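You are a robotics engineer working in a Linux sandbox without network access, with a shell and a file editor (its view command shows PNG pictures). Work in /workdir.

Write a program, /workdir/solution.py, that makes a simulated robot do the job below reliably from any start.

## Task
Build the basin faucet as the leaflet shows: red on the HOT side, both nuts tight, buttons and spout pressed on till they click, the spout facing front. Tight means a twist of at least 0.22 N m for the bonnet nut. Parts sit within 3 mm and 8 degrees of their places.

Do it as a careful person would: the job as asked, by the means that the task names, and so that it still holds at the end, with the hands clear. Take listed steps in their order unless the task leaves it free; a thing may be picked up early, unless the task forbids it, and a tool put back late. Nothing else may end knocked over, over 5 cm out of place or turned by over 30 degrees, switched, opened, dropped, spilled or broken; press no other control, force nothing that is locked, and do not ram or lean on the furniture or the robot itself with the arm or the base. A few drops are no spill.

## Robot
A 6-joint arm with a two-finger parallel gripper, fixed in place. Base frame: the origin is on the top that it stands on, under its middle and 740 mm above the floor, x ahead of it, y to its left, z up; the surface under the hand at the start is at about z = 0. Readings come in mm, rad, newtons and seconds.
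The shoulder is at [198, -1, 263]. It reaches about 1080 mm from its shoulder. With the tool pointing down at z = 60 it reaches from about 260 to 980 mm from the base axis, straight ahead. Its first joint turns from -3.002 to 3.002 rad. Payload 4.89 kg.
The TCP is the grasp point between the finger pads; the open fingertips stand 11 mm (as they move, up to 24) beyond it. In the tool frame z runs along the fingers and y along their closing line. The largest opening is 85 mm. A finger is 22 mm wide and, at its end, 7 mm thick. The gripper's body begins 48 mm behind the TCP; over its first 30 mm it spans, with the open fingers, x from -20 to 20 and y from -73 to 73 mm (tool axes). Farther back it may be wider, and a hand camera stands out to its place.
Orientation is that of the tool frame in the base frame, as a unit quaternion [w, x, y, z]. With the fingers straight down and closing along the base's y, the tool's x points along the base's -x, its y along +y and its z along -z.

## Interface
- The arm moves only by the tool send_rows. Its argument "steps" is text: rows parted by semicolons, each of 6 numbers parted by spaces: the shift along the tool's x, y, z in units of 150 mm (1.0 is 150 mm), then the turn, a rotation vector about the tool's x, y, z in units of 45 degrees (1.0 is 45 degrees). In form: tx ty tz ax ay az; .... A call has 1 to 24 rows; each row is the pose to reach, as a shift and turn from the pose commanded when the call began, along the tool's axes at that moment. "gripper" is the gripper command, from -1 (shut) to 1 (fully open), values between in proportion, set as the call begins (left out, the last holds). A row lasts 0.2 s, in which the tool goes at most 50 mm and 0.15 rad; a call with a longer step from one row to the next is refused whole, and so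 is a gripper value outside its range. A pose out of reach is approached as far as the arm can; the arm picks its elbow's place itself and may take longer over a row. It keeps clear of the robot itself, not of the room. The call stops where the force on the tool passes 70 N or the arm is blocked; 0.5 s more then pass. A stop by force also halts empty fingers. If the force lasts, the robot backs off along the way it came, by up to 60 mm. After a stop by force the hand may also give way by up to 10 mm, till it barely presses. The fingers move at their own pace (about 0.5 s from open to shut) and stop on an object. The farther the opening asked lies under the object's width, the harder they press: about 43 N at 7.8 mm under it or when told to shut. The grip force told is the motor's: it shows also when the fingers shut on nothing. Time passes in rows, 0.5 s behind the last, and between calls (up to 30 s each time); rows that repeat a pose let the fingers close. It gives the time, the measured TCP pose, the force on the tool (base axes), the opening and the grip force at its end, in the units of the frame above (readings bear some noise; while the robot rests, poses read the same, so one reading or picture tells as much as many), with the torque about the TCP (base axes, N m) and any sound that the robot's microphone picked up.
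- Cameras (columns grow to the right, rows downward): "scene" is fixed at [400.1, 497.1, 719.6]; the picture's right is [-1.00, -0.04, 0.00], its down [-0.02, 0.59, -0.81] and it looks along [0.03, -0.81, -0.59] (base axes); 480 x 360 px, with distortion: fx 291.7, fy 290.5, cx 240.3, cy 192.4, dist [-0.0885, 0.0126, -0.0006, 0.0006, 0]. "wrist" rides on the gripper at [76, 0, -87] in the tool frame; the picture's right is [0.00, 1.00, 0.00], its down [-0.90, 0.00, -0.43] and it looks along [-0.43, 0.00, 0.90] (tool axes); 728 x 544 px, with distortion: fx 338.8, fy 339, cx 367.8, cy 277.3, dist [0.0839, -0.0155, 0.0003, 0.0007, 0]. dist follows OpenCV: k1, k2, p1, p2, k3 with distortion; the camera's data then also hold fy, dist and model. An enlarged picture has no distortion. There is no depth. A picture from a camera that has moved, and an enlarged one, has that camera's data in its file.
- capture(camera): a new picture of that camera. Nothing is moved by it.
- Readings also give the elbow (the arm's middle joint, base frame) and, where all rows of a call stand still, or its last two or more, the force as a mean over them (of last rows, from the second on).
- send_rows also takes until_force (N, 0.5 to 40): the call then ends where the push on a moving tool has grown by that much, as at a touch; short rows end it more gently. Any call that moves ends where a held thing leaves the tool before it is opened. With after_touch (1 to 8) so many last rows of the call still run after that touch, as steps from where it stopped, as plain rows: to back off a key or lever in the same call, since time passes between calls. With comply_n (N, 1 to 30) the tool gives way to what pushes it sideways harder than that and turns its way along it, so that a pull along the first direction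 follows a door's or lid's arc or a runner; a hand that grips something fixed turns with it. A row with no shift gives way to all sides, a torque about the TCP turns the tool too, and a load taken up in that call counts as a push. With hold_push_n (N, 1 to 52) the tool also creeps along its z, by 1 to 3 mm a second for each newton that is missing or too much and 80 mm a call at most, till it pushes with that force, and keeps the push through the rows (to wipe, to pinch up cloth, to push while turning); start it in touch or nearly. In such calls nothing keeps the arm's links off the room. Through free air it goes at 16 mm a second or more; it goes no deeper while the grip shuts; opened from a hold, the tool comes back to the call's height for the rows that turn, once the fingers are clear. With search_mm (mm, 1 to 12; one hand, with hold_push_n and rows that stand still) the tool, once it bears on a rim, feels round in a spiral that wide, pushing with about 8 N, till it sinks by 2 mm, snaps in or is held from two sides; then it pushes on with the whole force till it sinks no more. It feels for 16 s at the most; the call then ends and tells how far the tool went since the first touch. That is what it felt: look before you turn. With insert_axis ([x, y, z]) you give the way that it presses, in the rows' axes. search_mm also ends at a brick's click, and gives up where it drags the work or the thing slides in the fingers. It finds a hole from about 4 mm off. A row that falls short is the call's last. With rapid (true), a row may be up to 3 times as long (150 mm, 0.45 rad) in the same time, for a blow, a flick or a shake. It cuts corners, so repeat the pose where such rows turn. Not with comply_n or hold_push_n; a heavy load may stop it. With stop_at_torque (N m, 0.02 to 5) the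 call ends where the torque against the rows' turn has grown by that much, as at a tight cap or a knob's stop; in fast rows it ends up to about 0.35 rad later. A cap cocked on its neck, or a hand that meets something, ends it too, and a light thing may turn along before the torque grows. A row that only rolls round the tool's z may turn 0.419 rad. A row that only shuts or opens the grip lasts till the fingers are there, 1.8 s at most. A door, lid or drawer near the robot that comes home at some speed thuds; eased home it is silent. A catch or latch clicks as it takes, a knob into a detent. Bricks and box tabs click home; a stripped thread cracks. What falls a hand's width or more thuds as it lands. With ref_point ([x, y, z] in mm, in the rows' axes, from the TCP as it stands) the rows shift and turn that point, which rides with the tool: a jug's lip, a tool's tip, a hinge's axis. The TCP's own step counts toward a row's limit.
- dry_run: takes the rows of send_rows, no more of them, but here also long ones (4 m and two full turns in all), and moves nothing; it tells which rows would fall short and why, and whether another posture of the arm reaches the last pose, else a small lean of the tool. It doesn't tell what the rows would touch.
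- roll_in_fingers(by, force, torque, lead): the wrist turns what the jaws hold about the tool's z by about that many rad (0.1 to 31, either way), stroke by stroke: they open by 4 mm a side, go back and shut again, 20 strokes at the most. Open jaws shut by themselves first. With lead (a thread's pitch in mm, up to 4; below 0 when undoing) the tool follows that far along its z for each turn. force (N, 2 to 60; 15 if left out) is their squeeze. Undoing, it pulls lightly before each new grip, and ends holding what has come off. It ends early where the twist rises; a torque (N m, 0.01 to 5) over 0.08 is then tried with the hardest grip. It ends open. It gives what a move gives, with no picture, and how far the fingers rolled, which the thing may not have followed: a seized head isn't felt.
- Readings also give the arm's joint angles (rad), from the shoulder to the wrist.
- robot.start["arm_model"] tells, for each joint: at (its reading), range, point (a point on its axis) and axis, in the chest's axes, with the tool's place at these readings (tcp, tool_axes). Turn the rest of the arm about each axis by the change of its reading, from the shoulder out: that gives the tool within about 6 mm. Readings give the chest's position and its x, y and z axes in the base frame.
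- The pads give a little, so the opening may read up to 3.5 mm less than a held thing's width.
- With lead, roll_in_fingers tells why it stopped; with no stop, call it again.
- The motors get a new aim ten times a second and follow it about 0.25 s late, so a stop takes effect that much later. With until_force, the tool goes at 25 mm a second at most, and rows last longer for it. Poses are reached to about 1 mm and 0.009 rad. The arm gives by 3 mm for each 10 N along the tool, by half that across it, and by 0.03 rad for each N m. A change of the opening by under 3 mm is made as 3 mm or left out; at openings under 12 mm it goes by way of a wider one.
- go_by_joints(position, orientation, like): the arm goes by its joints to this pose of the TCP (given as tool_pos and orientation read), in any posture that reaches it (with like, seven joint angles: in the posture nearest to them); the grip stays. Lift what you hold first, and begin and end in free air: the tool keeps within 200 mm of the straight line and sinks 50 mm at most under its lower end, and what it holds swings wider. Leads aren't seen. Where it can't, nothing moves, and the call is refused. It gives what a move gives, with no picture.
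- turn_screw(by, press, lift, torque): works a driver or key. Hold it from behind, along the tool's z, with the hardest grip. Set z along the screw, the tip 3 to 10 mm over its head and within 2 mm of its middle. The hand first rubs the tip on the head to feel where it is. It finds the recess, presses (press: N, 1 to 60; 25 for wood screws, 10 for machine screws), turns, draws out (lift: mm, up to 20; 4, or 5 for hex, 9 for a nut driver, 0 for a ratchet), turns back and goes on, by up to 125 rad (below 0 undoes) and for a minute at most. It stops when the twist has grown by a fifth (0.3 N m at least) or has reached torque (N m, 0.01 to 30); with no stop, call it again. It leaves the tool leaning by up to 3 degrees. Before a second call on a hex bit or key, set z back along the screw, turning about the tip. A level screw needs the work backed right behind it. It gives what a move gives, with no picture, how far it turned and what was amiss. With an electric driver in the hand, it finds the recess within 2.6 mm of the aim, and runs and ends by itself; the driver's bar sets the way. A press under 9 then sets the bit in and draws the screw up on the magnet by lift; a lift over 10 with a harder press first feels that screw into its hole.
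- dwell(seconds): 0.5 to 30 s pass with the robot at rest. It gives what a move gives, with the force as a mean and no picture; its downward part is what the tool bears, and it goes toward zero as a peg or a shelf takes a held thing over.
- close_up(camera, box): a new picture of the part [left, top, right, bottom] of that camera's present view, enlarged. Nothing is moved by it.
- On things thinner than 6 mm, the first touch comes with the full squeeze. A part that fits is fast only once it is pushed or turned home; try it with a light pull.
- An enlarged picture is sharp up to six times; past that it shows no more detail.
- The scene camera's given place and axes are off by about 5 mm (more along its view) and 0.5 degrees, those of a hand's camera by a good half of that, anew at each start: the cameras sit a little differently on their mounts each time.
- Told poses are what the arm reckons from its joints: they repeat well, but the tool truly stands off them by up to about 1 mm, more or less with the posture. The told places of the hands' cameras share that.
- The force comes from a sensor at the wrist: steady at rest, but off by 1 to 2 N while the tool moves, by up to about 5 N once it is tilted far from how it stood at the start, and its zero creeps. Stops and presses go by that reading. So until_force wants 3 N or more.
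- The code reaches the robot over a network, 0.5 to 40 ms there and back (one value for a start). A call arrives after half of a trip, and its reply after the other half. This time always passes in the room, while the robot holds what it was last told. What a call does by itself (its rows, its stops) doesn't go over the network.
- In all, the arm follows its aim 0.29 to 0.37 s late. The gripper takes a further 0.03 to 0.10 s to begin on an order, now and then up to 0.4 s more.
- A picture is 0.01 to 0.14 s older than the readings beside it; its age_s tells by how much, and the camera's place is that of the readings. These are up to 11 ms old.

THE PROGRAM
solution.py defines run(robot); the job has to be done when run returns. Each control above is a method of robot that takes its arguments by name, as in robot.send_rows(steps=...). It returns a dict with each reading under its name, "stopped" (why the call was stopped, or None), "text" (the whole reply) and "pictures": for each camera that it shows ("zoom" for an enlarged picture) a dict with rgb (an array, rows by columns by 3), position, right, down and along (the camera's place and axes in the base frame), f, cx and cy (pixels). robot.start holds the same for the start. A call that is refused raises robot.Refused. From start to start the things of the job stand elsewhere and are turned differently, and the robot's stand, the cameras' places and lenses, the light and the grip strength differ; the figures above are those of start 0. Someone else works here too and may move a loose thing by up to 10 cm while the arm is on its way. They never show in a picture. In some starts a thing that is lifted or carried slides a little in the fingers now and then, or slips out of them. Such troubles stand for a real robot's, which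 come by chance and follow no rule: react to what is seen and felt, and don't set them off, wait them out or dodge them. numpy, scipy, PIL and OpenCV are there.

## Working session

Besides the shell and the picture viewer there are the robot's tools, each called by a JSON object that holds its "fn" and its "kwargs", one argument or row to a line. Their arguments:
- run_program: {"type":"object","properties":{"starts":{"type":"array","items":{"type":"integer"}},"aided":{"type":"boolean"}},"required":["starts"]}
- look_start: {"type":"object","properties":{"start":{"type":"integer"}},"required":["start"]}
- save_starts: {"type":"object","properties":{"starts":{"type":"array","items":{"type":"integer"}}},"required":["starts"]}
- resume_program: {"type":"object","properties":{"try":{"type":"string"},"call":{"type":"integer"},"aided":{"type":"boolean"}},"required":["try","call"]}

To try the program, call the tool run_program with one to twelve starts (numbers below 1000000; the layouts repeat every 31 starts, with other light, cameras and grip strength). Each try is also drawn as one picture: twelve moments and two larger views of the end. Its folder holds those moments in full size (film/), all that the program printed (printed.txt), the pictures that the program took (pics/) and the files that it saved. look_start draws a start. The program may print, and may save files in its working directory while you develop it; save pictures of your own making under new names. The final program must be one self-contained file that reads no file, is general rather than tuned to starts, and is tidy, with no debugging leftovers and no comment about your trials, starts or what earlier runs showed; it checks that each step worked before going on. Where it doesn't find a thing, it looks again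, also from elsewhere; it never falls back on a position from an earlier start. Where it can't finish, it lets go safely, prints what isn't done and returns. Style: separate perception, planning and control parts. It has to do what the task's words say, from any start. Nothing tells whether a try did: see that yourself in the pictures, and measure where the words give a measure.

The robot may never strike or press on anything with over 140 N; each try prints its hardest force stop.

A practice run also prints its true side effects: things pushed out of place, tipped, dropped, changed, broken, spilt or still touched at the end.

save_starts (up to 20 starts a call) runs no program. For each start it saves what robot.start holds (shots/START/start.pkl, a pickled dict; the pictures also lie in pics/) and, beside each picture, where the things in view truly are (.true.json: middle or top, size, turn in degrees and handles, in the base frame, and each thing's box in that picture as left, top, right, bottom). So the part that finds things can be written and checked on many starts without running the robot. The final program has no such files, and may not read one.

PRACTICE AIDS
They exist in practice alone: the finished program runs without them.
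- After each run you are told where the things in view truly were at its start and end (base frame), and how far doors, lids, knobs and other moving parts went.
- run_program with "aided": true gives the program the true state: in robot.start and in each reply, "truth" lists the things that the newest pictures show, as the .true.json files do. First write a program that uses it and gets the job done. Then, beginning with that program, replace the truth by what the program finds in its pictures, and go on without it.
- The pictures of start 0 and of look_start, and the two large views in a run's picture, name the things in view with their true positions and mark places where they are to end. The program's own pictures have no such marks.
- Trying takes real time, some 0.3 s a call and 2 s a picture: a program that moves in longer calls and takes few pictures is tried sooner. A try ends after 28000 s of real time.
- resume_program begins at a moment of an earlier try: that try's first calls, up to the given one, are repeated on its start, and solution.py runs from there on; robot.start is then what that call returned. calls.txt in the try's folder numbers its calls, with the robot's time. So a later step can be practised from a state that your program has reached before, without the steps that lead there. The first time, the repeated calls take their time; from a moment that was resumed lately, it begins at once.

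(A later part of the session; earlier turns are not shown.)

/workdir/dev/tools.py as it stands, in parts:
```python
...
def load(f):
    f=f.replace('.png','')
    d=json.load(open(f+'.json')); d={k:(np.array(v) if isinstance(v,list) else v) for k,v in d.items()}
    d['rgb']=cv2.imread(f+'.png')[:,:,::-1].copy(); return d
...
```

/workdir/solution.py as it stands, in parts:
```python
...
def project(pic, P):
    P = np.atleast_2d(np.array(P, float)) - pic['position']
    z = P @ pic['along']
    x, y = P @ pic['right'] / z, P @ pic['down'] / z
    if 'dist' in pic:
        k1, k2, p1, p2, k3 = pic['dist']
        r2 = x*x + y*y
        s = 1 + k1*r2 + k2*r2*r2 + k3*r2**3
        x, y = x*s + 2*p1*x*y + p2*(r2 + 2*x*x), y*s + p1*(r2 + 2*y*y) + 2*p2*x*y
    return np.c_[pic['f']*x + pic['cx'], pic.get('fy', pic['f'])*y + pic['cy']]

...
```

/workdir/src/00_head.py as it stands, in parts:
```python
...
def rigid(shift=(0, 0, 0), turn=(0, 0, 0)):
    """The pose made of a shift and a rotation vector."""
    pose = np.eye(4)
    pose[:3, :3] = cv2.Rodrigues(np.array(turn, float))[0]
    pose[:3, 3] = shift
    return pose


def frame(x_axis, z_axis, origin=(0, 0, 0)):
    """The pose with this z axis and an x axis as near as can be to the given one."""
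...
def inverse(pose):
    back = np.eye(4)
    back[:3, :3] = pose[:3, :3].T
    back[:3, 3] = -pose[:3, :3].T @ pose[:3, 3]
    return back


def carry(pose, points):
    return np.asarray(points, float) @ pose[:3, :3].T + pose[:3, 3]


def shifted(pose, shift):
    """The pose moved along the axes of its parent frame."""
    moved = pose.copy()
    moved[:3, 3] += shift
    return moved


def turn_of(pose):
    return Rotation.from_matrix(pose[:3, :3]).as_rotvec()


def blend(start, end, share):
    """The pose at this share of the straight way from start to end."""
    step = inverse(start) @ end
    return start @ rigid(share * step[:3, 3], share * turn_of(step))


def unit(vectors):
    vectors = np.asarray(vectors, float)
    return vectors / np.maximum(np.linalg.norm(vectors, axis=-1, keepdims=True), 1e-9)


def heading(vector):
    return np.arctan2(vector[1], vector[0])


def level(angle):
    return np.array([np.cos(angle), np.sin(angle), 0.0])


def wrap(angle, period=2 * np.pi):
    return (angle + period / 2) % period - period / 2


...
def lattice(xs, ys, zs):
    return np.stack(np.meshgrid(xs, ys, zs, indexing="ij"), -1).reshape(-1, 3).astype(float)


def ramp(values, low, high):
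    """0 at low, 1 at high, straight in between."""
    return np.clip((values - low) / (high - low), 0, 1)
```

View /workdir/v/a.png

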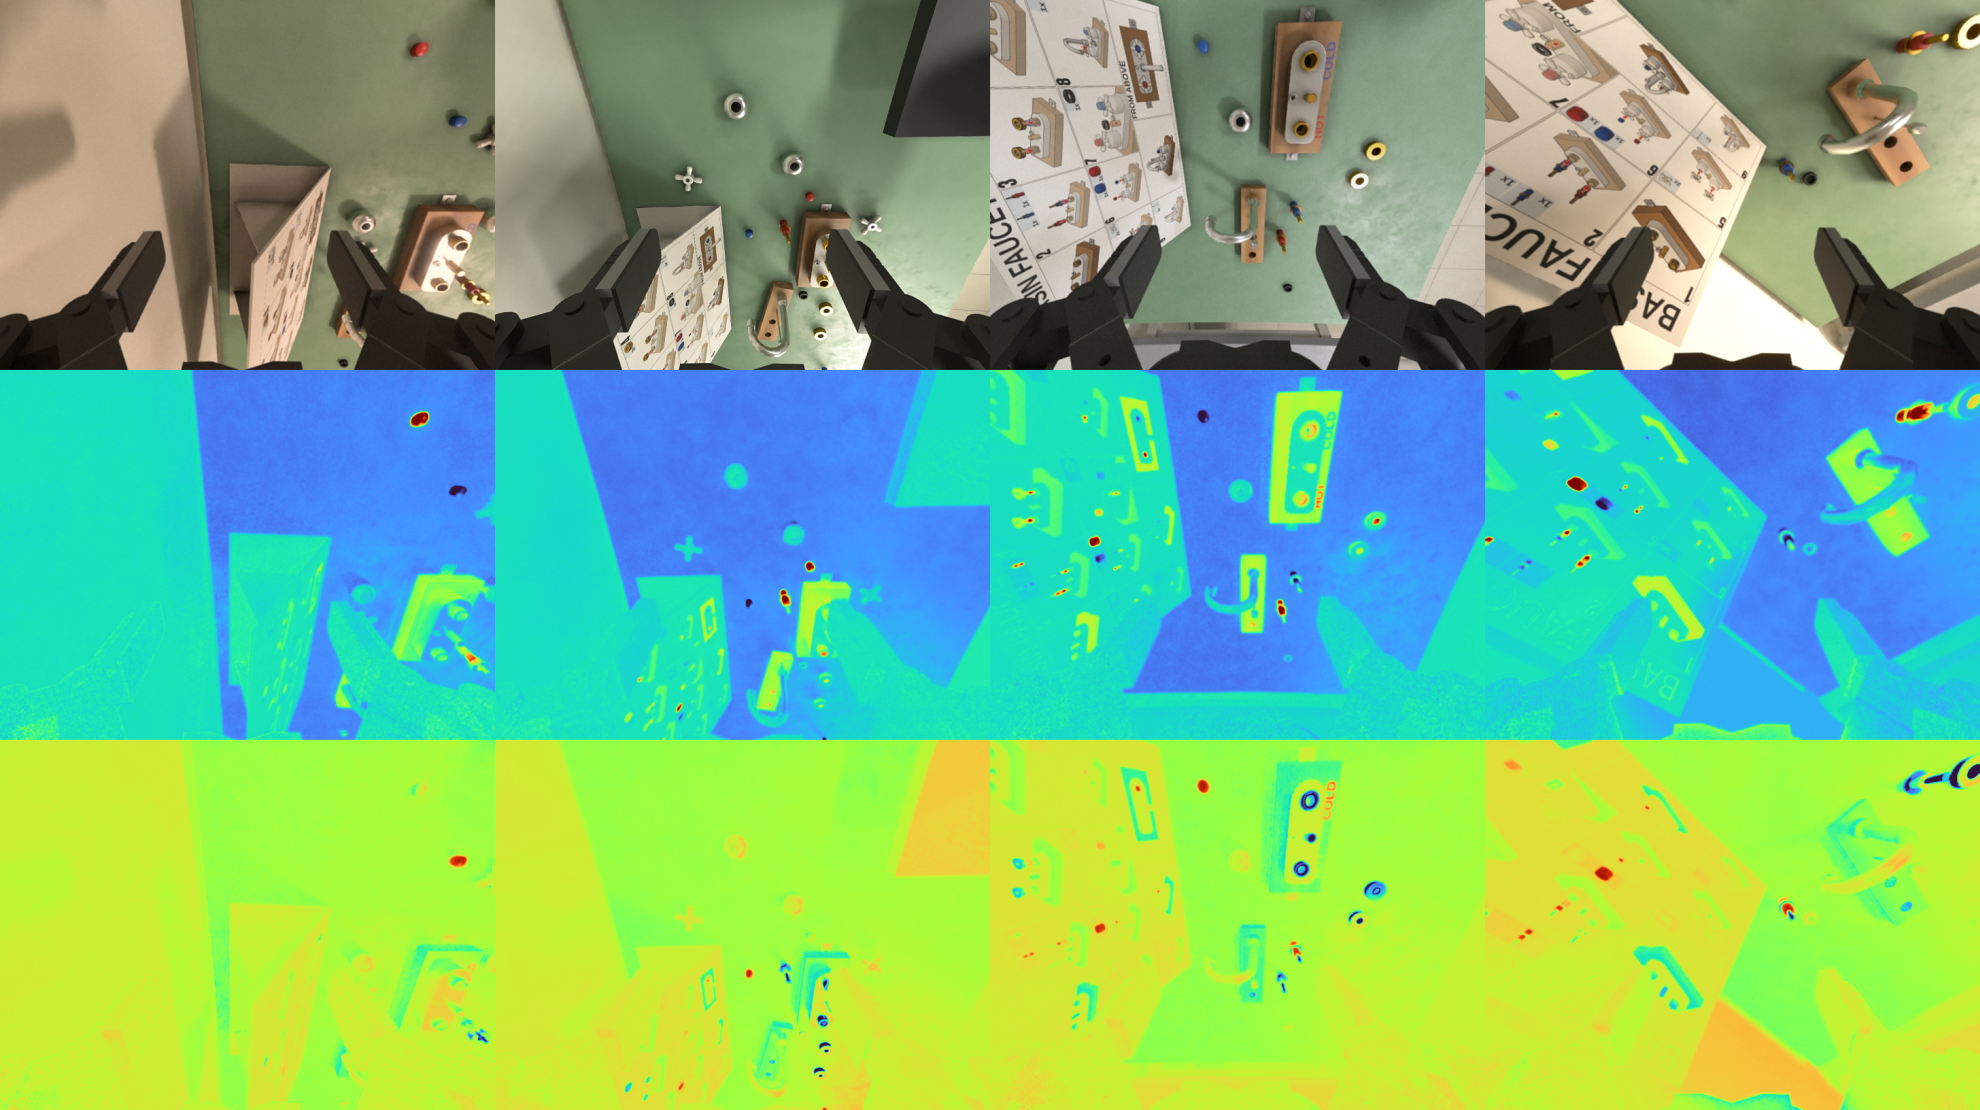

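```bash
cd /workdir; cat > src/10_shapes.py <<'EOF'
# =====================================================================================================================
# Models: the solids that pictures are compared with and that the hand has to keep clear of
# =====================================================================================================================


class Turned:
    """A solid of revolution. Its profile runs anticlockwise in (radius, height); a corner may name the material
    from there on, and a fourth entry marks a crease that shows in pictures."""

    def __init__(self, *profile, pose=None):
        self.pose = np.eye(4) if pose is None else pose
        self.corners = np.array([corner[:2] for corner in profile], float)
        self.creases = np.array([len(corner) > 3 for corner in profile])
        self.materials = []
        for corner in profile:
            self.materials.append(corner[2] if len(corner) > 2 and corner[2] else self.materials[-1])
        self.spans = np.roll(self.corners, -1, 0) - self.corners
        self.normals = unit(self.spans[:, ::-1] * [1, -1])
        self.low = self.corners[:, 1].min() - 1
        mirrored = [((self.corners * [side, 1] + [30, -self.low]) * 10).round().astype(np.int32) for side in (1, -1)]
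        section = np.zeros((int((self.corners[:, 1].max() + 1 - self.low) * 10), 600), np.uint8)
        for half in mirrored:
            cv2.fillPoly(section, [half], 1)
        self.section = cv2.erode(section, np.ones((5, 5), np.uint8))[:, 300:] > 0

    def contains(self, points):
        rows = np.clip((points[..., 2] - self.low) * 10, 0, len(self.section) - 1).astype(int)
        columns = np.minimum(np.hypot(points[..., 0], points[..., 1]) * 10, 299).astype(int)
        return self.section[rows, columns]

    def _along(self, index, spacing):
        count = max(1, round(np.linalg.norm(self.spans[index]) / spacing))
        return self.corners[index] + np.outer((np.arange(count) + 0.5) / count, self.spans[index])

    @staticmethod
    def _ring(radius, spacing):
        angles = np.linspace(0, 2 * np.pi, max(8, round(2 * np.pi * radius / spacing)), endpoint=False)
        return np.column_stack([np.cos(angles), np.sin(angles), 0 * angles])

    def outline(self, eye, spacing):
        """Points and tangents of the creases and of the silhouette, as seen from the eye."""
        points, tangents = [np.zeros((0, 3))], [np.zeros((0, 3))]
        for index, (radius, height) in enumerate(self.corners):
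            if radius > 0:
                out = self._ring(radius, spacing)
                ring = radius * out + height * Z
                before, after = (((eye - ring) * (n[0] * out + n[1] * Z)).sum(1) > 0
                                 for n in self.normals[[index - 1, index]])
                shown = before | after if self.creases[index] else before ^ after
                points.append(ring[shown])
                tangents.append(np.cross(Z, out[shown]))
            outward, upward = self.normals[index]
            if outward > 0.05:
                radii, heights = self._along(index, spacing).T
                cosine = (radii - upward * (eye[2] - heights) / outward) / max(np.hypot(*eye[:2]), 1e-6)
                shown = np.abs(cosine) < 0.97
                for side in (1, -1):
                    angles = heading(eye) + side * np.arccos(cosine[shown])
                    out = np.column_stack([np.cos(angles), np.sin(angles), 0 * angles])
                    points.append(radii[shown, None] * out + heights[shown, None] * Z)
                    tangents.append(self.spans[index, 0] * out + self.spans[index, 1] * Z)
        return np.vstack(points), unit(np.vstack(tangents))

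    def skin(self, spacing):
        """Points of the surface, their normals times their areas, and their materials."""
        points, normals, materials = [], [], []
        for index, normal in enumerate(self.normals):
            circles = self._along(index, spacing)
            for radius, height in circles[circles[:, 0] > 0]:
                out = self._ring(radius, spacing)
                area = 2 * np.pi * radius / len(out) * np.linalg.norm(self.spans[index]) / len(circles)
                points.append(radius * out + height * Z)
                normals.append(area * (normal[0] * out + normal[1] * Z))
                materials += [self.materials[index]] * len(out)
        return np.vstack(points), np.vstack(normals), np.array(materials)


class Pipe:
    """A bent chrome tube whose axis lies in the x-z plane."""

    def __init__(self, path, radius):
        self.path, self.radius, self.pose = np.array(path, float), radius, np.eye(4)

    def _axis(self, spacing):
        run = np.r_[0, np.cumsum(np.linalg.norm(np.diff(self.path, axis=0), axis=1))]
        at = np.arange(spacing / 2, run[-1], spacing)
        points = np.column_stack([np.interp(at, run, coordinate) for coordinate in self.path.T])
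        return points, unit(np.gradient(points, axis=0))

    def contains(self, points):
        inside = np.zeros(points.shape[:-1], bool)
        near = np.abs(points[..., 1]) < self.radius
        apart = np.linalg.norm(points[near][:, None] - self._axis(5)[0], axis=-1).min(1)
        inside[near] = apart < self.radius - 0.5
        return inside

    def outline(self, eye, spacing):
        points, tangents = self._axis(spacing)
        aside = self.radius * unit(np.cross(tangents, eye - points))
        return np.vstack([points + aside, points - aside]), np.vstack([tangents, tangents])

    def skin(self, spacing):
        points, tangents = self._axis(2 * spacing)
        angles = np.linspace(0, 2 * np.pi, 12, endpoint=False)
        normals = np.vstack([np.cos(a) * Y + np.sin(a) * np.cross(Y, tangents) for a in angles])
        area = 2 * np.pi * self.radius / len(angles) * 2 * spacing
        return np.tile(points, (12, 1)) + self.radius * normals, area * normals, np.full(len(normals), "chrome")


class Slab:
    """A block about the z axis; the straight stretches of its upper edges show in pictures."""

    def __init__(self, length, width, bottom, top, material, rounding=0):
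        self.half, self.bottom, self.top = np.array([length, width]) / 2, bottom, top
        self.material, self.rounding, self.pose = material, rounding, np.eye(4)

    def contains(self, points):
        return ((np.abs(points[..., :2]) < self.half - 0.3).all(-1)
                & (points[..., 2] > self.bottom) & (points[..., 2] < self.top - 0.3))

    def outline(self, eye, spacing):
        a, b = self.half
        xs, ys = (np.arange(self.rounding + 2 - h, h - self.rounding - 2, 2 * spacing) for h in self.half)
        long, short = lattice(xs, [-b, b], [self.top]), lattice([-a, a], ys, [self.top])
        return np.vstack([long, short]), np.vstack([np.tile(X, (len(long), 1)), np.tile(Y, (len(short), 1))])

    def skin(self, spacing):
        points = lattice(*(np.arange(3 - h, h - 2, 3 * spacing) for h in self.half), [self.top])
        return points, np.tile(9 * spacing ** 2 * Z, (len(points), 1)), np.full(len(points), self.material)


class Shape:
    """Several solids that make one thing."""

    def __init__(self, *solids, spacing=1.2):
        self.solids, self.spacing = solids, spacing

    @cached_property
    def skin(self):
        pieces = [(solid.pose, *solid.skin(2.0)) for solid in self.solids]
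        return (np.vstack([carry(pose, points) for pose, points, _, _ in pieces]),
                np.vstack([normals @ pose[:3, :3].T for pose, _, normals, _ in pieces]),
                np.concatenate([materials for _, _, _, materials in pieces]))

    @cached_property
    def middle(self):
        return (self.skin[0].min(0) + self.skin[0].max(0)) / 2

    @cached_property
    def radius(self):
        return np.linalg.norm(self.skin[0] - self.middle, axis=1).max()

    def hides(self, points, eye, depth=None):
        """Which points the shape covers from the eye."""
        steps = np.geomspace(0.6, depth or 2 * self.radius, 48)
        rays = points[:, None] + steps[:, None] * unit(eye - points)[:, None]
        return np.any([solid.contains(carry(inverse(solid.pose), rays)).any(1) for solid in self.solids], 0)

    def outline(self, eye):
        pieces = [(solid.pose, *solid.outline(carry(inverse(solid.pose), eye), self.spacing)) for solid in self.solids]
        points = np.vstack([carry(pose, points) for pose, points, _ in pieces])
        tangents = np.vstack([tangents @ pose[:3, :3].T for pose, _, tangents in pieces])
        shown = ~self.hides(points, eye)
        return points[shown], tangents[shown]

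    def face(self, eye, most=260):
        """Points of the surface that the eye sees, with their apparent areas and their materials."""
        points, normals, materials = self.skin
        areas = (normals * unit(eye - points)).sum(1)
        chosen = np.flatnonzero(areas > 0.15 * np.linalg.norm(normals, axis=1))
        chosen = chosen[np.linspace(0, len(chosen) - 1, min(most, len(chosen))).astype(int)]
        chosen = chosen[~self.hides(points[chosen], eye)]
        return points[chosen], areas[chosen], materials[chosen]


CREASE = True


def cartridge_shape(colour):
    return Shape(Turned((0, 0, colour), (8, 0), (9, 1), (9, 26, "brass"), (12.5, 26, None, CREASE),
                        (12.5, 29, None, CREASE), (8.5, 29, colour, CREASE), (8.5, 46), (7.5, 47),
                        (4, 47, "brass", CREASE), (4, 73), (3, 74), (0, 74)))


def button_shape(colour):
    return Shape(Turned((0, 9, "any"), (4.3, 9), (4.3, 0, colour, CREASE), (9, 0), (9, 10), (8.5, 13.5), (5, 14.7),
                        (0, 15.2)), spacing=0.8)


def handle_shape():
    hub = Turned((4.3, 0, "white", CREASE), (10.5, 0), (10.5, 17), (9.5, 18), (4.3, 18, "any", CREASE))
    arms = [Turned((0, 9, "white"), (3.8, 9), (5.7, 23.5), (5.7, 26), (3.3, 28.5), (0, 28.5),
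                   pose=frame(Z, level(k * np.pi / 2), 11 * Z)) for k in range(4)]
    return Shape(hub, *arms)


def spout_shape():
    bend = [(40 - 40 * np.cos(a), 0, 106 + 40 * np.sin(a)) for a in np.linspace(0, np.pi, 9)]
    socket = Turned((7.8, 0, "chrome"), (12.5, 0), (12.5, 24, None, CREASE), (9.5, 34, None, CREASE), (7.8, 34))
    nozzle = Turned((0, 0, "chrome"), (10, 0), (10, 14, None, CREASE), (0, 14), pose=rigid((80, 0, 82)))
    return Shape(socket, nozzle, Pipe([(0, 0, 34), *bend, (80, 0, 96)], 8), spacing=2.0)


BOSS_X = {"red": -52.0, "blue": 52.0}
PLATE_TOP, BOSS_TOP, SPIGOT_TOP, GUIDE_TOP = 50.0, 64.0, 78.0, 55.0
SPIGOT_AT, GUIDE_AT = (0.0, -6.0), (0.0, 18.0)

# The body's x runs from HOT to COLD, its y to the back.
BODY = Shape(
    Slab(160, 54, 28, PLATE_TOP, "any", rounding=28),
    *(Turned((9.5, 40, "any"), (13.3, 40), (13.3, PLATE_TOP, "brass"), (13.3, BOSS_TOP - 1), (12.5, BOSS_TOP),
             (9.5, BOSS_TOP, "any", CREASE), pose=rigid((x, 0, 0))) for x in BOSS_X.values()),
    Turned((0, 40, "brass"), (7.5, 40), (7.5, SPIGOT_TOP - 1.2), (6.3, SPIGOT_TOP), (0, SPIGOT_TOP),
           pose=rigid((*SPIGOT_AT, 0))))
RACK = Shape(
    Slab(210, 55, 0, 22, "wood"),
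    *(Turned((9.5, 21.9, "any"), (10, 21.9), (10, 22), (9.5, 22, None, CREASE), pose=rigid((x, 0, 0)))
      for x in (-78.75, -26.25)))
RACK_ROD_X, RACK_PEG_X, RACK_TOP = 26.25, 78.75, 22.0

SHAPES = {
    "red cartridge": cartridge_shape("red"),
    "blue cartridge": cartridge_shape("blue"),
    "nut": Shape(Turned((13.5, 0, "brass", CREASE), (18, 0), (18, 13.3), (17.3, 14), (9, 14, "any", CREASE),
                        (9, 10.5), (13.5, 10.5))),
    "cover": Shape(Turned((20, 0, "chrome", CREASE), (22.5, 0), (22.5, 22), (20.5, 27.5), (16, 32), (11, 34),
                          (9, 34, "any", CREASE), (9, 31), (20, 22))),
    "handle": handle_shape(),
    "red button": button_shape("red"),
    "blue button": button_shape("blue"),
    "seal": Shape(Turned((7.8, 1, "rubber"), (8.8, 0), (11.5, 0), (12.5, 1), (12.5, 8), (11.5, 9), (8.8, 9),
                         (7.8, 8)), spacing=1.0),
    "spout": spout_shape(),
    "rod": Shape(Turned((0, 0, "chrome"), (2, 0), (2, 100), (4.5, 100), (6.5, 103), (6.5, 114), (3.8, 118), (0, 118))),
}


def fingertip(opening):
    """How far the fingertips stand beyond the TCP."""
    return float(np.sqrt(57.15 ** 2 - (opening / 2 - 5) ** 2) - 32.5)


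def hand_boxes(opening):
    """The hand as boxes in the tool frame, each as its lowest and its highest corner; the two pads come first."""
    tip, inner = fingertip(opening), opening / 2
    finger = [((-11, inner, tip - 37.5), (11, inner + 7, tip)),
              ((-7, inner + 7, tip - 38), (7, inner + 13, tip - 7)),
              ((-14, inner + 1, tip - 47), (14, inner + 14, tip - 38)),
              ((-14, inner + 10, tip - 62), (14, inner + 33, tip - 43)),
              ((-20, min(inner, 8), -60), (20, inner + 36, tip - 58))]
    mirrored = [((a[0], -b[1], a[2]), (b[0], -a[1], b[2])) for a, b in finger]
    rest = [((-20, -74, -98), (20, 74, -48)), ((-38, -38, -200), (38, 38, -98)), ((-58, -15, -121), (-33, 15, -79)),
            ((38, -15, -124), (100, 15, -81))]
    return np.array([box for pair in zip(finger, mirrored) for box in pair] + rest, float)


def box_corners(box):
    return lattice(*box.T)


EOF
cat > src/20_view.py <<'EOF'
# =====================================================================================================================
# Perception: pictures
# =====================================================================================================================

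DIRECTIONS = 12


@dataclass
class View:
    """A picture with its camera. The pose's axes are the picture's right, its down and the line of sight."""
    rgb: np.ndarray
    pose: np.ndarray
    focal: np.ndarray
    centre: np.ndarray
    distortion: np.ndarray = None
    table_colour: np.ndarray = None
    clear: np.ndarray = None

    @classmethod
    def of(cls, picture):
        axes = Rotation.from_matrix(np.column_stack([picture["right"], picture["down"], picture["along"]]))
        return cls(np.asarray(picture["rgb"], np.float32), rigid(picture["position"], axes.as_rotvec()),
                   np.array([picture["f"], picture.get("fy", picture["f"])]), np.array([picture["cx"], picture["cy"]]),
                   picture.get("dist"), clear=np.ones(picture["rgb"].shape[:2], np.float32))

    @property
    def eye(self):
        return self.pose[:3, 3]

    def project(self, points, camera=None):
        camera = self.pose if camera is None else camera
        local = (np.asarray(points, float) - camera[:3, 3]) @ camera[:3, :3]
        flat = local[..., :2] / np.maximum(local[..., 2:], 1e-3)
        if self.distortion is not None:
            k1, k2, p1, p2, k3 = self.distortion
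            x, y = np.clip(flat[..., 0], -2, 2), np.clip(flat[..., 1], -2, 2)
            r2 = np.minimum(x * x + y * y, 2.4)
            flat = flat * (1 + r2 * (k1 + r2 * (k2 + r2 * k3)))[..., None] + np.stack(
                [2 * p1 * x * y + p2 * (r2 + 2 * x * x), 2 * p2 * x * y + p1 * (r2 + 2 * y * y)], -1)
        return np.clip(flat * self.focal + self.centre, -1e4, 1e4)

    def rays(self, pixels):
        pixels = np.asarray(pixels, float).reshape(-1, 2)
        flat = (pixels - self.centre) / self.focal
        if self.distortion is not None:
            flat = cv2.undistortPoints(flat[:, None], np.eye(3), np.asarray(self.distortion, float))[:, 0]
        return np.column_stack([flat, np.ones(len(flat))]) @ self.pose[:3, :3].T

    def on_level(self, pixels, height):
        """Where the rays of these pixels meet a level plane."""
        rays = self.rays(pixels)
        return self.eye + rays * ((height - self.eye[2]) / np.minimum(rays[:, 2], -1e-3))[:, None]

    def scale_at(self, point):
        """Pixels for each mm."""
        return self.focal[0] / max((point - self.eye) @ self.pose[:3, 2], 1.0)

    def shows(self, points):
        pixels = self.project(np.reshape(points, (-1, 1, 3)))
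        return sample(self.clear, pixels, cv2.BORDER_CONSTANT)[:, 0] > 0.9

    def cover(self, points, margin):
        """Marks the hull of these points, widened by so many mm, as not showing the work."""
        hull = cv2.convexHull(self.project(points).round().astype(np.int32))
        cv2.fillConvexPoly(self.clear, hull, 0)
        cv2.polylines(self.clear, [hull], True, 0, 1 + min(200, int(2 * margin * self.scale_at(points.mean(0)))))

    def window(self, point, radius, scale):
        """The surroundings of a point, redrawn as by a camera that looks straight at it with so many px a mm."""
        half = int(radius * scale)
        window = View(None, frame(self.pose[:3, 0], point - self.eye, self.eye),
                      np.full(2, scale * np.linalg.norm(point - self.eye)), np.full(2, float(half)),
                      table_colour=self.table_colour)
        grid = np.dstack(np.meshgrid(*[np.arange(2 * half + 1)] * 2))
        pixels = self.project(self.eye + window.rays(grid)).reshape(grid.shape)
        shrink = self.scale_at(point) / scale
        source = cv2.GaussianBlur(self.rgb, (0, 0), 0.4 * shrink) if shrink > 1.3 else self.rgb
        window.rgb = sample(source, pixels, cv2.BORDER_REPLICATE, cv2.INTER_CUBIC).clip(0, 255)
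        window.clear = sample(self.clear, pixels, cv2.BORDER_CONSTANT)
        return window

    @cached_property
    def smooth(self):
        return cv2.GaussianBlur(self.rgb, (0, 0), 0.9)

    @cached_property
    def colour(self):
        """For each pixel the logarithms of red over green, of blue over green, and of green."""
        red, green, blue = cv2.split(np.log(self.smooth + 8))
        return np.dstack([red - green, blue - green, green])

    def learn_table_colour(self, otherwise):
        colours = self.colour[::3, ::3].reshape(-1, 3)
        green = colours[(colours[:, 0] + colours[:, 1] < -0.16) & (colours[:, 0] < 0) & (np.abs(colours[:, 1] + 0.25) < 0.25)]
        self.table_colour = np.median(green, 0) if len(green) > 0.08 * len(colours) else otherwise

    @cached_property
    def materials(self):
        """For each material, how much each pixel looks like it, from 0 to 1."""
        warm, cool, light = cv2.split((self.colour - self.table_colour).astype(np.float32))
        table = ramp(warm, 0.17, 0.08) * ramp(np.abs(cool), 0.35, 0.2)
        neutral = ramp(warm, 0.05, 0.13) * ramp(warm, 0.5, 0.38) * ramp(cool, -0.12, 0.02)
        glint = ramp(self.smooth[..., 1], 205, 235)
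        return {
            "any": np.ones_like(warm),
            "table": table,
            "wood": ramp(warm, 0.3, 0.42) * ramp(warm, 1.15, 0.95) * ramp(cool, 0.15, 0.03) * ramp(cool, -0.75, -0.55),
            "red": ramp(warm, 0.6, 0.95) * ramp(cool, -0.55, -0.25),
            "blue": ramp(cool, 0.35, 0.55) * ramp(warm, 0.2, 0.05),
            "brass": np.maximum(ramp(cool, -0.2, -0.5), 0.8 * glint),
            "white": neutral * ramp(light, -0.7, -0.3),
            "chrome": np.maximum(0.6, neutral) * ramp(cool, -0.6, -0.35) * ramp(warm, 1.1, 0.8) * ramp(cool, 0.6, 0.4),
            "rubber": np.maximum(neutral, 0.4) * ramp(light, 0.0, -0.4) * ramp(warm, 0.6, 0.4) * ramp(np.abs(cool), 0.55, 0.35),
        }

    @cached_property
    def edges(self):
        """For each direction, how clearly each pixel lies on an edge that faces that way, from 0 to 1."""
        brightness = cv2.GaussianBlur(self.smooth.mean(2), (0, 0), 2)[..., None] + 25
        dx, dy = (cv2.Sobel(self.smooth, cv2.CV_32F, *order, scale=1 / 8) / brightness for order in ((1, 0), (0, 1)))
        dx, dy = (d - 0.5 * d.mean(2, keepdims=True) for d in (dx, dy))
        xx, xy, yy = (dx * dx).sum(2), (dx * dy).sum(2), (dy * dy).sum(2)
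        facing = 0.5 * np.arctan2(2 * xy, xx - yy)
        strength = np.sqrt(np.hypot(xx - yy, 2 * xy))
        ridge = strength / (cv2.dilate(strength, np.ones((3, 3), np.uint8)) + 1e-6)
        edge = ramp(strength, 0.006, 0.035) * ramp(ridge, 0.6, 0.9)
        return np.stack([edge * ramp(np.abs(wrap(facing - k * np.pi / DIRECTIONS, np.pi)), 0.5, 0.2)
                         for k in range(DIRECTIONS)]).astype(np.float32)


def sample(image, pixels, border=cv2.BORDER_REPLICATE, interpolation=cv2.INTER_LINEAR):
    return cv2.remap(image, pixels.astype(np.float32), None, interpolation, borderMode=border)


EOF
cat > src/30_overhead.py <<'EOF'
# =====================================================================================================================
# Perception: finding the large things by their colours
# =====================================================================================================================

# Each pattern lists places on or round a thing and the material to be seen there; "-" asks for anything else.
BODY_PATTERN = (
    ("wood", np.vstack([lattice(np.arange(-95, 96, 19), [-45, 38, 45], [28]), lattice([-97, -89, 89, 97], [-30, 0, 30], [28])])),
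    ("-wood", lattice([-73, -28, -16, 16, 28], [-18, -8, 8, 18], [PLATE_TOP])),
    ("-table", lattice(np.arange(-72, 73, 24), [-16, 0, 16], [PLATE_TOP])),
    ("table", np.vstack([lattice(np.arange(-90, 91, 30), [-72, 72], [10]), lattice([-128, 128], [-45, -28, 28, 45], [10])])),
)
BOSS_PATTERN = (("brass", np.array([x * X + 11.5 * level(a) + (BOSS_TOP - 2) * Z
                                    for x in BOSS_X.values() for a in np.arange(10) * np.pi / 5])),)
RACK_PATTERN = (
    ("wood", lattice(np.arange(-99, 100, 11), [-21, 21], [RACK_TOP])),
    ("wood", lattice([-99, -56, -48, -4, 4], [-12, 0, 12], [RACK_TOP])),
    ("-wood", lattice(np.arange(-90, 91, 15), [-41, 41], [10])),
    ("-wood", lattice([-118, 118], [-18, 0, 18], [10])),
)
LEAFLET_HALF, LEAFLET_HEIGHT, LEAFLET_LEAN, LEAFLET_DEPTH = 210.0, 265.0, 128.0, 193.0


def on_leaflet(xs, shares):
    """Points of the leaflet's face; its frame lies in the middle of the foot of that face, with y to the back."""
    return np.array([(x, share * LEAFLET_LEAN, share * LEAFLET_HEIGHT) for x in xs for share in shares])


LEAFLET_PATTERN = (
    ("white", on_leaflet(np.arange(-200, 201, 20), [0.03, 0.08])),
    ("table", lattice(np.arange(-200, 201, 20), [-9, -20], [0])),
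    ("white", on_leaflet([-203, -195], [0.03, 0.08, 0.14])),
    ("white", on_leaflet([195, 203], [0.03, 0.08, 0.14])),
    ("table", on_leaflet([-232, -220], [0.0, 0.03, 0.06])),
    ("table", on_leaflet([220, 232], [0.0, 0.03, 0.06])),
)


class Overhead:
    """Several views merged into maps of the materials on level planes."""

    def __init__(self, views, middle, radius, cell):
        self.views, self.cell = views, cell
        self.axis = np.arange(-radius, radius + 1, cell)
        self.cells = lattice(middle[0] + self.axis, middle[1] + self.axis, [0]).reshape(len(self.axis), -1, 3)
        self.layers = {}

    def layer(self, material, height):
        if material.startswith("-"):
            return 1 - self.layer(material[1:], height)
        if (material, height) not in self.layers:
            total, weight = 0.02 * 0.4, 0.02
            for view in self.views:
                points = self.cells + height * Z
                pixels = view.project(points)
                trust = sample(view.clear, pixels, cv2.BORDER_CONSTANT) * unit(view.eye - points)[..., 2] ** 4
                total, weight = total + trust * sample(view.materials[material], pixels), weight + trust
            self.layers[material, height] = (total / weight).astype(np.float32)
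        return self.layers[material, height]

    def find(self, pattern, headings, allowed, count=1):
        """The best places of a pattern among the allowed cells, as pairs of score and pose."""
        places = np.argwhere(allowed)
        if not len(places):
            return []
        scores = np.ones((len(headings), len(places)), np.float32)
        for row, angle in zip(scores, headings):
            for material, points in pattern:
                steps = (carry(rigid(turn=angle * Z), points)[:, :2] / self.cell).round().astype(int)
                seen = 0
                for step, height in zip(steps, points[:, 2]):
                    i, j = np.clip(places + step, 0, len(self.axis) - 1).T
                    seen = seen + self.layer(material, round(height))[i, j]
                row *= seen / len(points)
        found, best = [], scores.max(0)
        while len(found) < count and best.max() > 0:
            place = best.argmax()
            found.append((best[place] ** (1 / len(pattern)),
                          rigid(self.cells[tuple(places[place])], headings[scores[:, place].argmax()] * Z)))
            best[np.linalg.norm(places - places[place], axis=1) * self.cell < 120] = 0
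        return found

    def near(self, material, height, radius, share):
        """The cells round which at least this share is of the material."""
        size = int(2 * radius / self.cell) | 1
        return cv2.blur(self.layer(material, height), (size, size)) > share


def body_guesses(views):
    """Where the faucet's body may stand, judged from afar; the likeliest first."""
    overhead = Overhead(views, (0, 0), 1100, 8)
    distance = np.linalg.norm(overhead.cells, axis=-1)
    allowed = overhead.near("table", 10, 170, 0.25) & (distance > 250) & (distance < 1000)
    return [pose for _, pose in overhead.find(BODY_PATTERN, np.radians(np.arange(0, 180, 10)), allowed, 4)]


def find_body(view, near):
    """The body's rough pose from a view above it, with the red word on the HOT side; None if it isn't there."""
    overhead = Overhead([view], near, 400, 3)
    found = overhead.find(BODY_PATTERN + BOSS_PATTERN, np.radians(np.arange(0, 180, 3)),
                          overhead.near("wood", 28, 55, 0.2) & (overhead.layer("table", 50) < 0.5))
    if not found or found[0][0] < 0.6:
        return None

    def lettering(pose):
        hot, cold = (view.project(carry(pose, lattice(x + np.arange(-22, 23, 2), [-43, -39, -35], [28]))[None])
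                     for x in BOSS_X.values())
        hot, cold = sample(view.colour, hot).mean((0, 1)), sample(view.colour, cold).mean((0, 1))
        return hot[0] - cold[0] + cold[1] - hot[1]

    return max((found[0][1] @ rigid(turn=angle * Z) for angle in (0, np.pi)), key=lettering)


EOF
cat > dev/mk.sh <<'EOF'
#!/bin/bash
# usage: mk.sh [extra file]  -> builds lib (dev/sol.py) and solution.py
cd /workdir; cat src/[0-8]*.py > dev/sol.py; [ -f src/90_run.py ] && cat src/90_run.py >> dev/sol.py
cp dev/sol.py solution.py
for f in "$@"; do cat $f >> solution.py; done
python3 -c "import ast;ast.parse(open('/workdir/solution.py').read())"
EOF
chmod +x dev/mk.sh; dev/mk.sh
cat > /tmp/m.py <<'EOF'
import sys,pickle,time; sys.path.insert(0,'/workdir/dev')
from sol import *
ims=[]
for i in range(31):
    s=pickle.load(open(f'shots/{i}/start.pkl','rb'))
    v=View.of(s['pictures']['scene']); v.learn_table_colour(np.array([-0.13,-0.26,4.9]))
    t=time.time(); g=body_guesses([v]); t=time.time()-t
    print(i,[(p[:2,3].tolist(),round(np.degrees(heading(p[:,0])))) for p in g[:1]],round(t,1),end='; ')
    m=v.rgb.astype(np.uint8)[:,:,::-1].copy()
    for k,p in enumerate(g): cv2.polylines(m,[v.project(carry(p,[[-105,-50,28],[105,-50,28],[105,50,28],[-105,50,28]])).astype(np.int32)],True,(0,0,255) if k==0 else (255,0,0),2 if k==0 else 1)
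    ims.append(cv2.resize(m,(240,180),interpolation=cv2.INTER_AREA))
ims.append(ims[0]*0)
cv2.imwrite('v/a.png',np.vstack([np.hstack(ims[r*8:r*8+8]) for r in range(4)]))
EOF
python3 /tmp/m.py
```

```text
0 [([564.0, -268.0], 0)] 0.4; 1 [([500.0, -204.0], 0)] 0.4; 2 [([556.0, -252.0], 170)] 0.4; 3 [([556.0, -260.0], 170)] 0.4; 4 [([548.0, -252.0], 170)] 0.4; 5 [([444.0, -252.0], 170)] 0.4; 6 [([564.0, -252.0], 0)] 0.4; 7 [([548.0, -148.0], 0)] 0.4; 8 [([452.0, -252.0], 170)] 0.4; 9 [([556.0, -252.0], 0)] 0.4; 10 [([556.0, -236.0], 0)] 0.4; 11 [([564.0, -260.0], 0)] 0.5; 12 [([580.0, -196.0], 140)] 0.4; 13 [([340.0, -252.0], 170)] 0.4; 14 [([444.0, -260.0], 0)] 0.3; 15 [([452.0, -268.0], 0)] 0.4; 16 [([252.0, 548.0], 90)] 0.5; 17 [([556.0, -244.0], 0)] 0.4; 18 [([580.0, -204.0], 130)] 0.4; 19 [([452.0, -268.0], 0)] 0.4; 20 [([444.0, -260.0], 0)] 0.4; 21 [([556.0, -268.0], 0)] 0.3; 22 [([548.0, -260.0], 0)] 0.3; 23 [([444.0, -260.0], 0)] 0.4; 24 [([548.0, -252.0], 170)] 0.4; 25 [([324.0, 28.0], 40)] 0.3; 26 [([548.0, -260.0], 0)] 0.3; 27 [([572.0, -196.0], 140)] 0.5; 28 [([356.0, -20.0], 50)] 0.4; 29 [([444.0, -252.0], 170)] 0.4; 30 [([548.0, -252.0], 170)] 0.4; 
```

View /workdir/v/a.png

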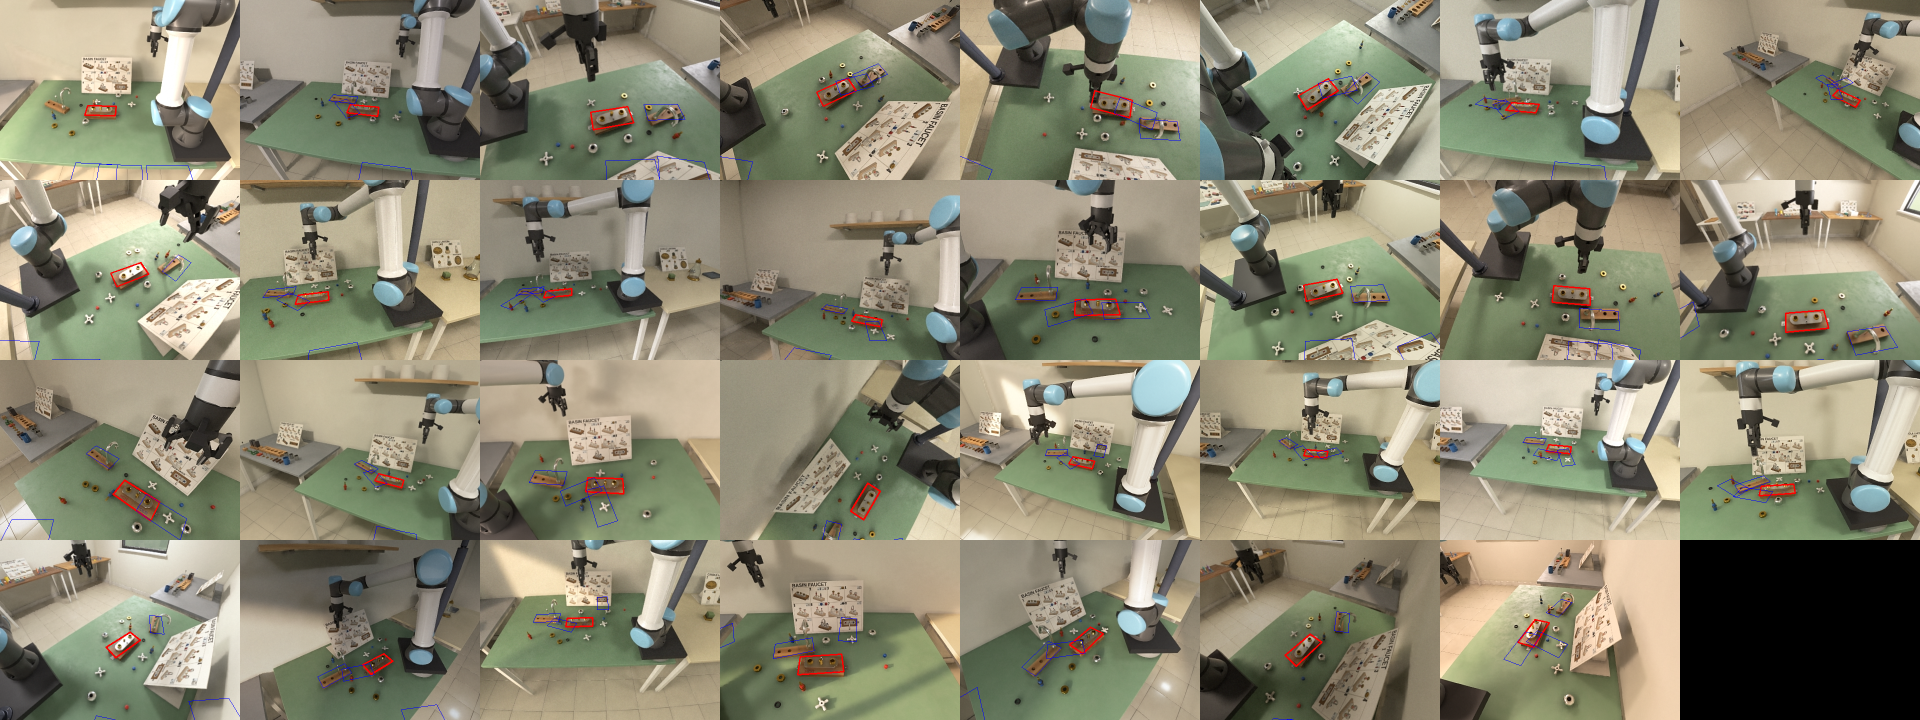

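```bash
cd /workdir; cat > src/50_kinematics.py <<'EOF'
# =====================================================================================================================
# Planning: what the arm can reach
# =====================================================================================================================


class Kinematics:
    """Closed-form inverse kinematics of the arm in its elbow-up posture."""

    def __init__(self, start):
        model = start["arm_model"]
        points = np.array(model["point"]) + start["chest position"]
        side = np.array(model["axis"][1])
        outward = -np.array(model["axis"][5])
        in_plane = points - np.outer(points @ side, side)
        self.shoulder = points[0]
        self.upper_arm = np.linalg.norm(in_plane[3] - in_plane[1])
        self.forearm = np.linalg.norm(in_plane[4] - in_plane[3])
        self.aside = (points[6] - points[0]) @ side
        self.wrist = (points[6] - points[5]) @ outward
        self.tool = np.linalg.norm(np.array(model["tcp"]) + start["chest position"] - points[5] - self.wrist * outward)
        self.most_roll = model["range"][6][1] - 0.08

    def _axes(self, position, z_axis):
        """The wrist's middle, the arm's heading, its sideways axis and the axis of its fifth joint."""
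        middle = position - self.tool * z_axis
        out = middle - self.shoulder
        bearing = heading(out) - np.arcsin(min(1.0, self.aside / max(np.hypot(*out[:2]), 1.0)))
        side = level(bearing + np.pi / 2)
        return middle, level(bearing), side, unit(np.cross(z_axis, side))

    def roll(self, tool):
        """The last joint's angle at this pose."""
        fifth = self._axes(tool[:3, 3], tool[:3, 2])[3]
        return float(np.arctan2(fifth @ tool[:3, 1], -fifth @ tool[:3, 0]))

    def pose(self, position, z_axis, roll):
        position, z_axis = np.asarray(position, float), unit(z_axis)
        return frame(-self._axes(position, z_axis)[3], z_axis, position) @ rigid(turn=roll * Z)

    def links(self, tool):
        """The elbow, the forearm's end, the wrist's two joints and how far the arm could still stretch."""
        middle, ahead, side, fifth = self._axes(tool[:3, 3], tool[:3, 2])
        joint = middle - self.wrist * fifth
        out, up = (joint - self.shoulder) @ ahead, joint[2] - self.shoulder[2]
        span = np.hypot(out, up)
        bend = np.arccos(np.clip((span ** 2 + self.upper_arm ** 2 - self.forearm ** 2) / (2 * span * self.upper_arm), -1, 1))
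        lean = np.arctan2(out, up) - bend
        elbow = self.shoulder + self.upper_arm * (np.sin(lean) * ahead + np.cos(lean) * Z)
        return np.array([elbow, joint - self.aside * side, joint, middle]), self.upper_arm + self.forearm - span

    def reaches(self, tool, spare=12.0):
        points, stretch = self.links(tool)
        from_axis = min(np.hypot(*(point - self.shoulder)[:2]) for point in (points[3], tool[:3, 3] - 60 * tool[:3, 2]))
        upright = abs(self._axes(tool[:3, 3], tool[:3, 2])[2] @ tool[:3, 2]) < 0.93
        return stretch > spare and from_axis > 195 and upright and abs(self.roll(tool)) < self.most_roll

    def within_reach(self, tool):
        """The nearest pose on the same bearing that the arm reaches with ease."""
        out = unit((tool[:3, 3] - self.shoulder) * [1, 1, 0])
        distance = (tool[:3, 3] - self.shoulder) @ out
        tool = shifted(tool, max(0.0, 260 - distance) * out)
        while self.links(tool)[1] < 30:
            tool = shifted(tool, -10 * out)
        return self.pose(tool[:3, 3], tool[:3, 2], np.clip(self.roll(tool), 0.05 - self.most_roll, self.most_roll - 0.05))

    def sweep(self, start, end, step=40.0, turn=0.12):
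        """Poses from start to end that go round the arm's own column and keep the last joint in its range."""
        first, last = ((pose[:3, 3] - self.shoulder) for pose in (start, end))
        swing = wrap(heading(last) - heading(first))
        rolls = self.roll(start), self.roll(end)
        fine = []
        for share in np.linspace(0, 1, 61):
            radius = (1 - share) * np.hypot(*first[:2]) + share * np.hypot(*last[:2])
            height = (1 - share) * first[2] + share * last[2]
            fine.append(self.pose(self.shoulder + radius * level(heading(first) + share * swing) + height * Z,
                                  (1 - share) * start[:3, 2] + share * end[:3, 2], (1 - share) * rolls[0] + share * rolls[1]))
        return paced(fine, step, turn)


def paced(poses, step, turn):
    """Evenly spaced poses along a way, without its first one, each at most one step and one turn from the last."""
    strides = [max(np.linalg.norm(b[:3, 3] - a[:3, 3]) / step, np.linalg.norm(turn_of(inverse(a) @ b)) / turn, 1e-9)
               for a, b in zip(poses, poses[1:])]
    run = np.r_[0, np.cumsum(strides)]
    stops = np.interp(np.linspace(0, run[-1], int(np.ceil(run[-1])) + 1)[1:], run, np.arange(len(poses)))
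    legs = np.minimum(stops.astype(int), len(poses) - 2)
    return [blend(poses[leg], poses[leg + 1], stop - leg) for leg, stop in zip(legs, stops)]


def pointing_down(position, facing):
    """The tool pose with the fingers straight down and the hand camera looking along this heading."""
    return frame(-level(facing), -Z, position)


EOF
cat > src/70_arm.py <<'EOF'
# =====================================================================================================================
# Control: the arm and the gripper
# =====================================================================================================================

MOST_OPENING = 85.0


class Arm:
    """Moves the tool and keeps the latest readings."""

    def __init__(self, robot):
        self.robot = robot
        self.kinematics = Kinematics(robot.start)
        self.note(robot.start)

    def note(self, reply):
        w, x, y, z = reply["orientation"]
        self.pose = rigid(reply["tool_pos"], Rotation.from_quat([x, y, z, w]).as_rotvec())
        self.opening = reply["width"]
        self.force = np.array(reply["wrist_force"])
        self.reply = reply
        return reply

    def rows(self, poses, **options):
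        """One call through these poses."""
        steps = [inverse(self.pose) @ pose for pose in poses]
        text = "; ".join(" ".join(f"{value:.5f}" for value in (*step[:3, 3] / 150, *turn_of(step) / (np.pi / 4)))
                         for step in steps)
        return self.note(self.robot.send_rows(steps=text, **options))

    def follow(self, poses, **options):
        """Goes through the poses; tells whether nothing stopped it."""
        for first in range(0, len(poses), 20):
            if self.rows(poses[first:first + 20], **options)["stopped"]:
                return False
        return True

    def line(self, end, step=35.0, turn=0.12, **options):
        return self.follow(paced([self.pose, end], step, turn), **options)

    def sweep(self, end, **options):
        return self.follow(self.kinematics.sweep(self.pose, end), **options)


EOF
cat > dev/collect.py <<'EOF'
import pickle
def run(robot):
    arm = Arm(robot); kin = arm.kinematics
    log = []
    def keep(tag, pic):
        log.append((tag, {k: v for k, v in arm.reply.items() if k not in ('pictures', 'truth')}, {k: v for k, v in pic.items()}))
        return pic
    truth = {}
    def learn(r):
        for t in r.get('truth', []): truth[(t['name'], tuple(t['centre']))] = t
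    learn(robot.start)
    sv = View.of(robot.start['pictures']['scene']); sv.learn_table_colour(np.array([-0.13,-0.26,4.9]))
    wide0 = robot.start['pictures']['wrist']
    mount = inverse(arm.pose) @ View.of(wide0).pose
    def wide(tag):
        r = robot.capture(camera='wrist'); learn(r)
        v = View.of(keep(tag, r['pictures']['wrist'])); v.learn_table_colour(sv.table_colour); return v
    def zoom(tag, point, radius):
        v = View.of(wide0); v.pose = arm.pose @ mount
        c = v.project(point); h = max(radius * v.scale_at(point) * 1.1, 45)
        box = [max(0, c[0]-h*4/3), max(0, c[1]-h), min(728, c[0]+h*4/3), min(544, c[1]+h)]
        r = robot.close_up(camera='wrist', box=[float(b) for b in box]); learn(r)
        return keep(tag, r['pictures']['zoom'])
    def go(p):
        p = kin.within_reach(p); ok = arm.sweep(p)
        e = inverse(p) @ arm.pose
        print('go', ok, arm.reply['stopped'], e[:3,3].round(1), turn_of(e).round(3), round(kin.roll(arm.pose)-arm.reply['joint angles'][6],3))
    g = body_guesses([sv])[0]
    arm.line(shifted(arm.pose, (360-arm.pose[2,3])*Z))
    f = heading(g[:3,3]-kin.shoulder)
    go(pointing_down(g[:3,3] + 360*Z + 20*level(f), f))
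    body = find_body(wide('body'), g[:3,3])
    print(body)
    c = body[:3,3]
    for z, d, roll in ((360, 0, 0.0), (230, 0, 0.0), (230, 0, 2.1), (230, 0, -2.1), (300, 90, -1.0), (300, -90, 1.0)):
        go(kin.pose(carry(body, [d,0,z]), -Z, roll)); zoom('calib', c+60*Z, 90)
    back = heading(body[:3,1])
    for x, y in ((-230, -170), (-230, 130), (230, 130), (230, -170)):
        go(pointing_down(carry(body, [x,y,360]), back)); wide('survey')
    for t in list(truth.values()):
        p = np.array(t['centre'])
        if t['name'] in ('leaflet',): continue
        go(pointing_down([p[0], p[1], 240], back)); zoom(('part', t), p, max(t['size'])/2+15)
    pickle.dump((log, list(truth.values()), robot.start['arm_model']), open('log.pkl', 'wb'))
EOF
dev/mk.sh dev/collect.py; df -h /workdir | tail -1
```

```text
/dev/vda        252G  1.5G   80G   2% /
```

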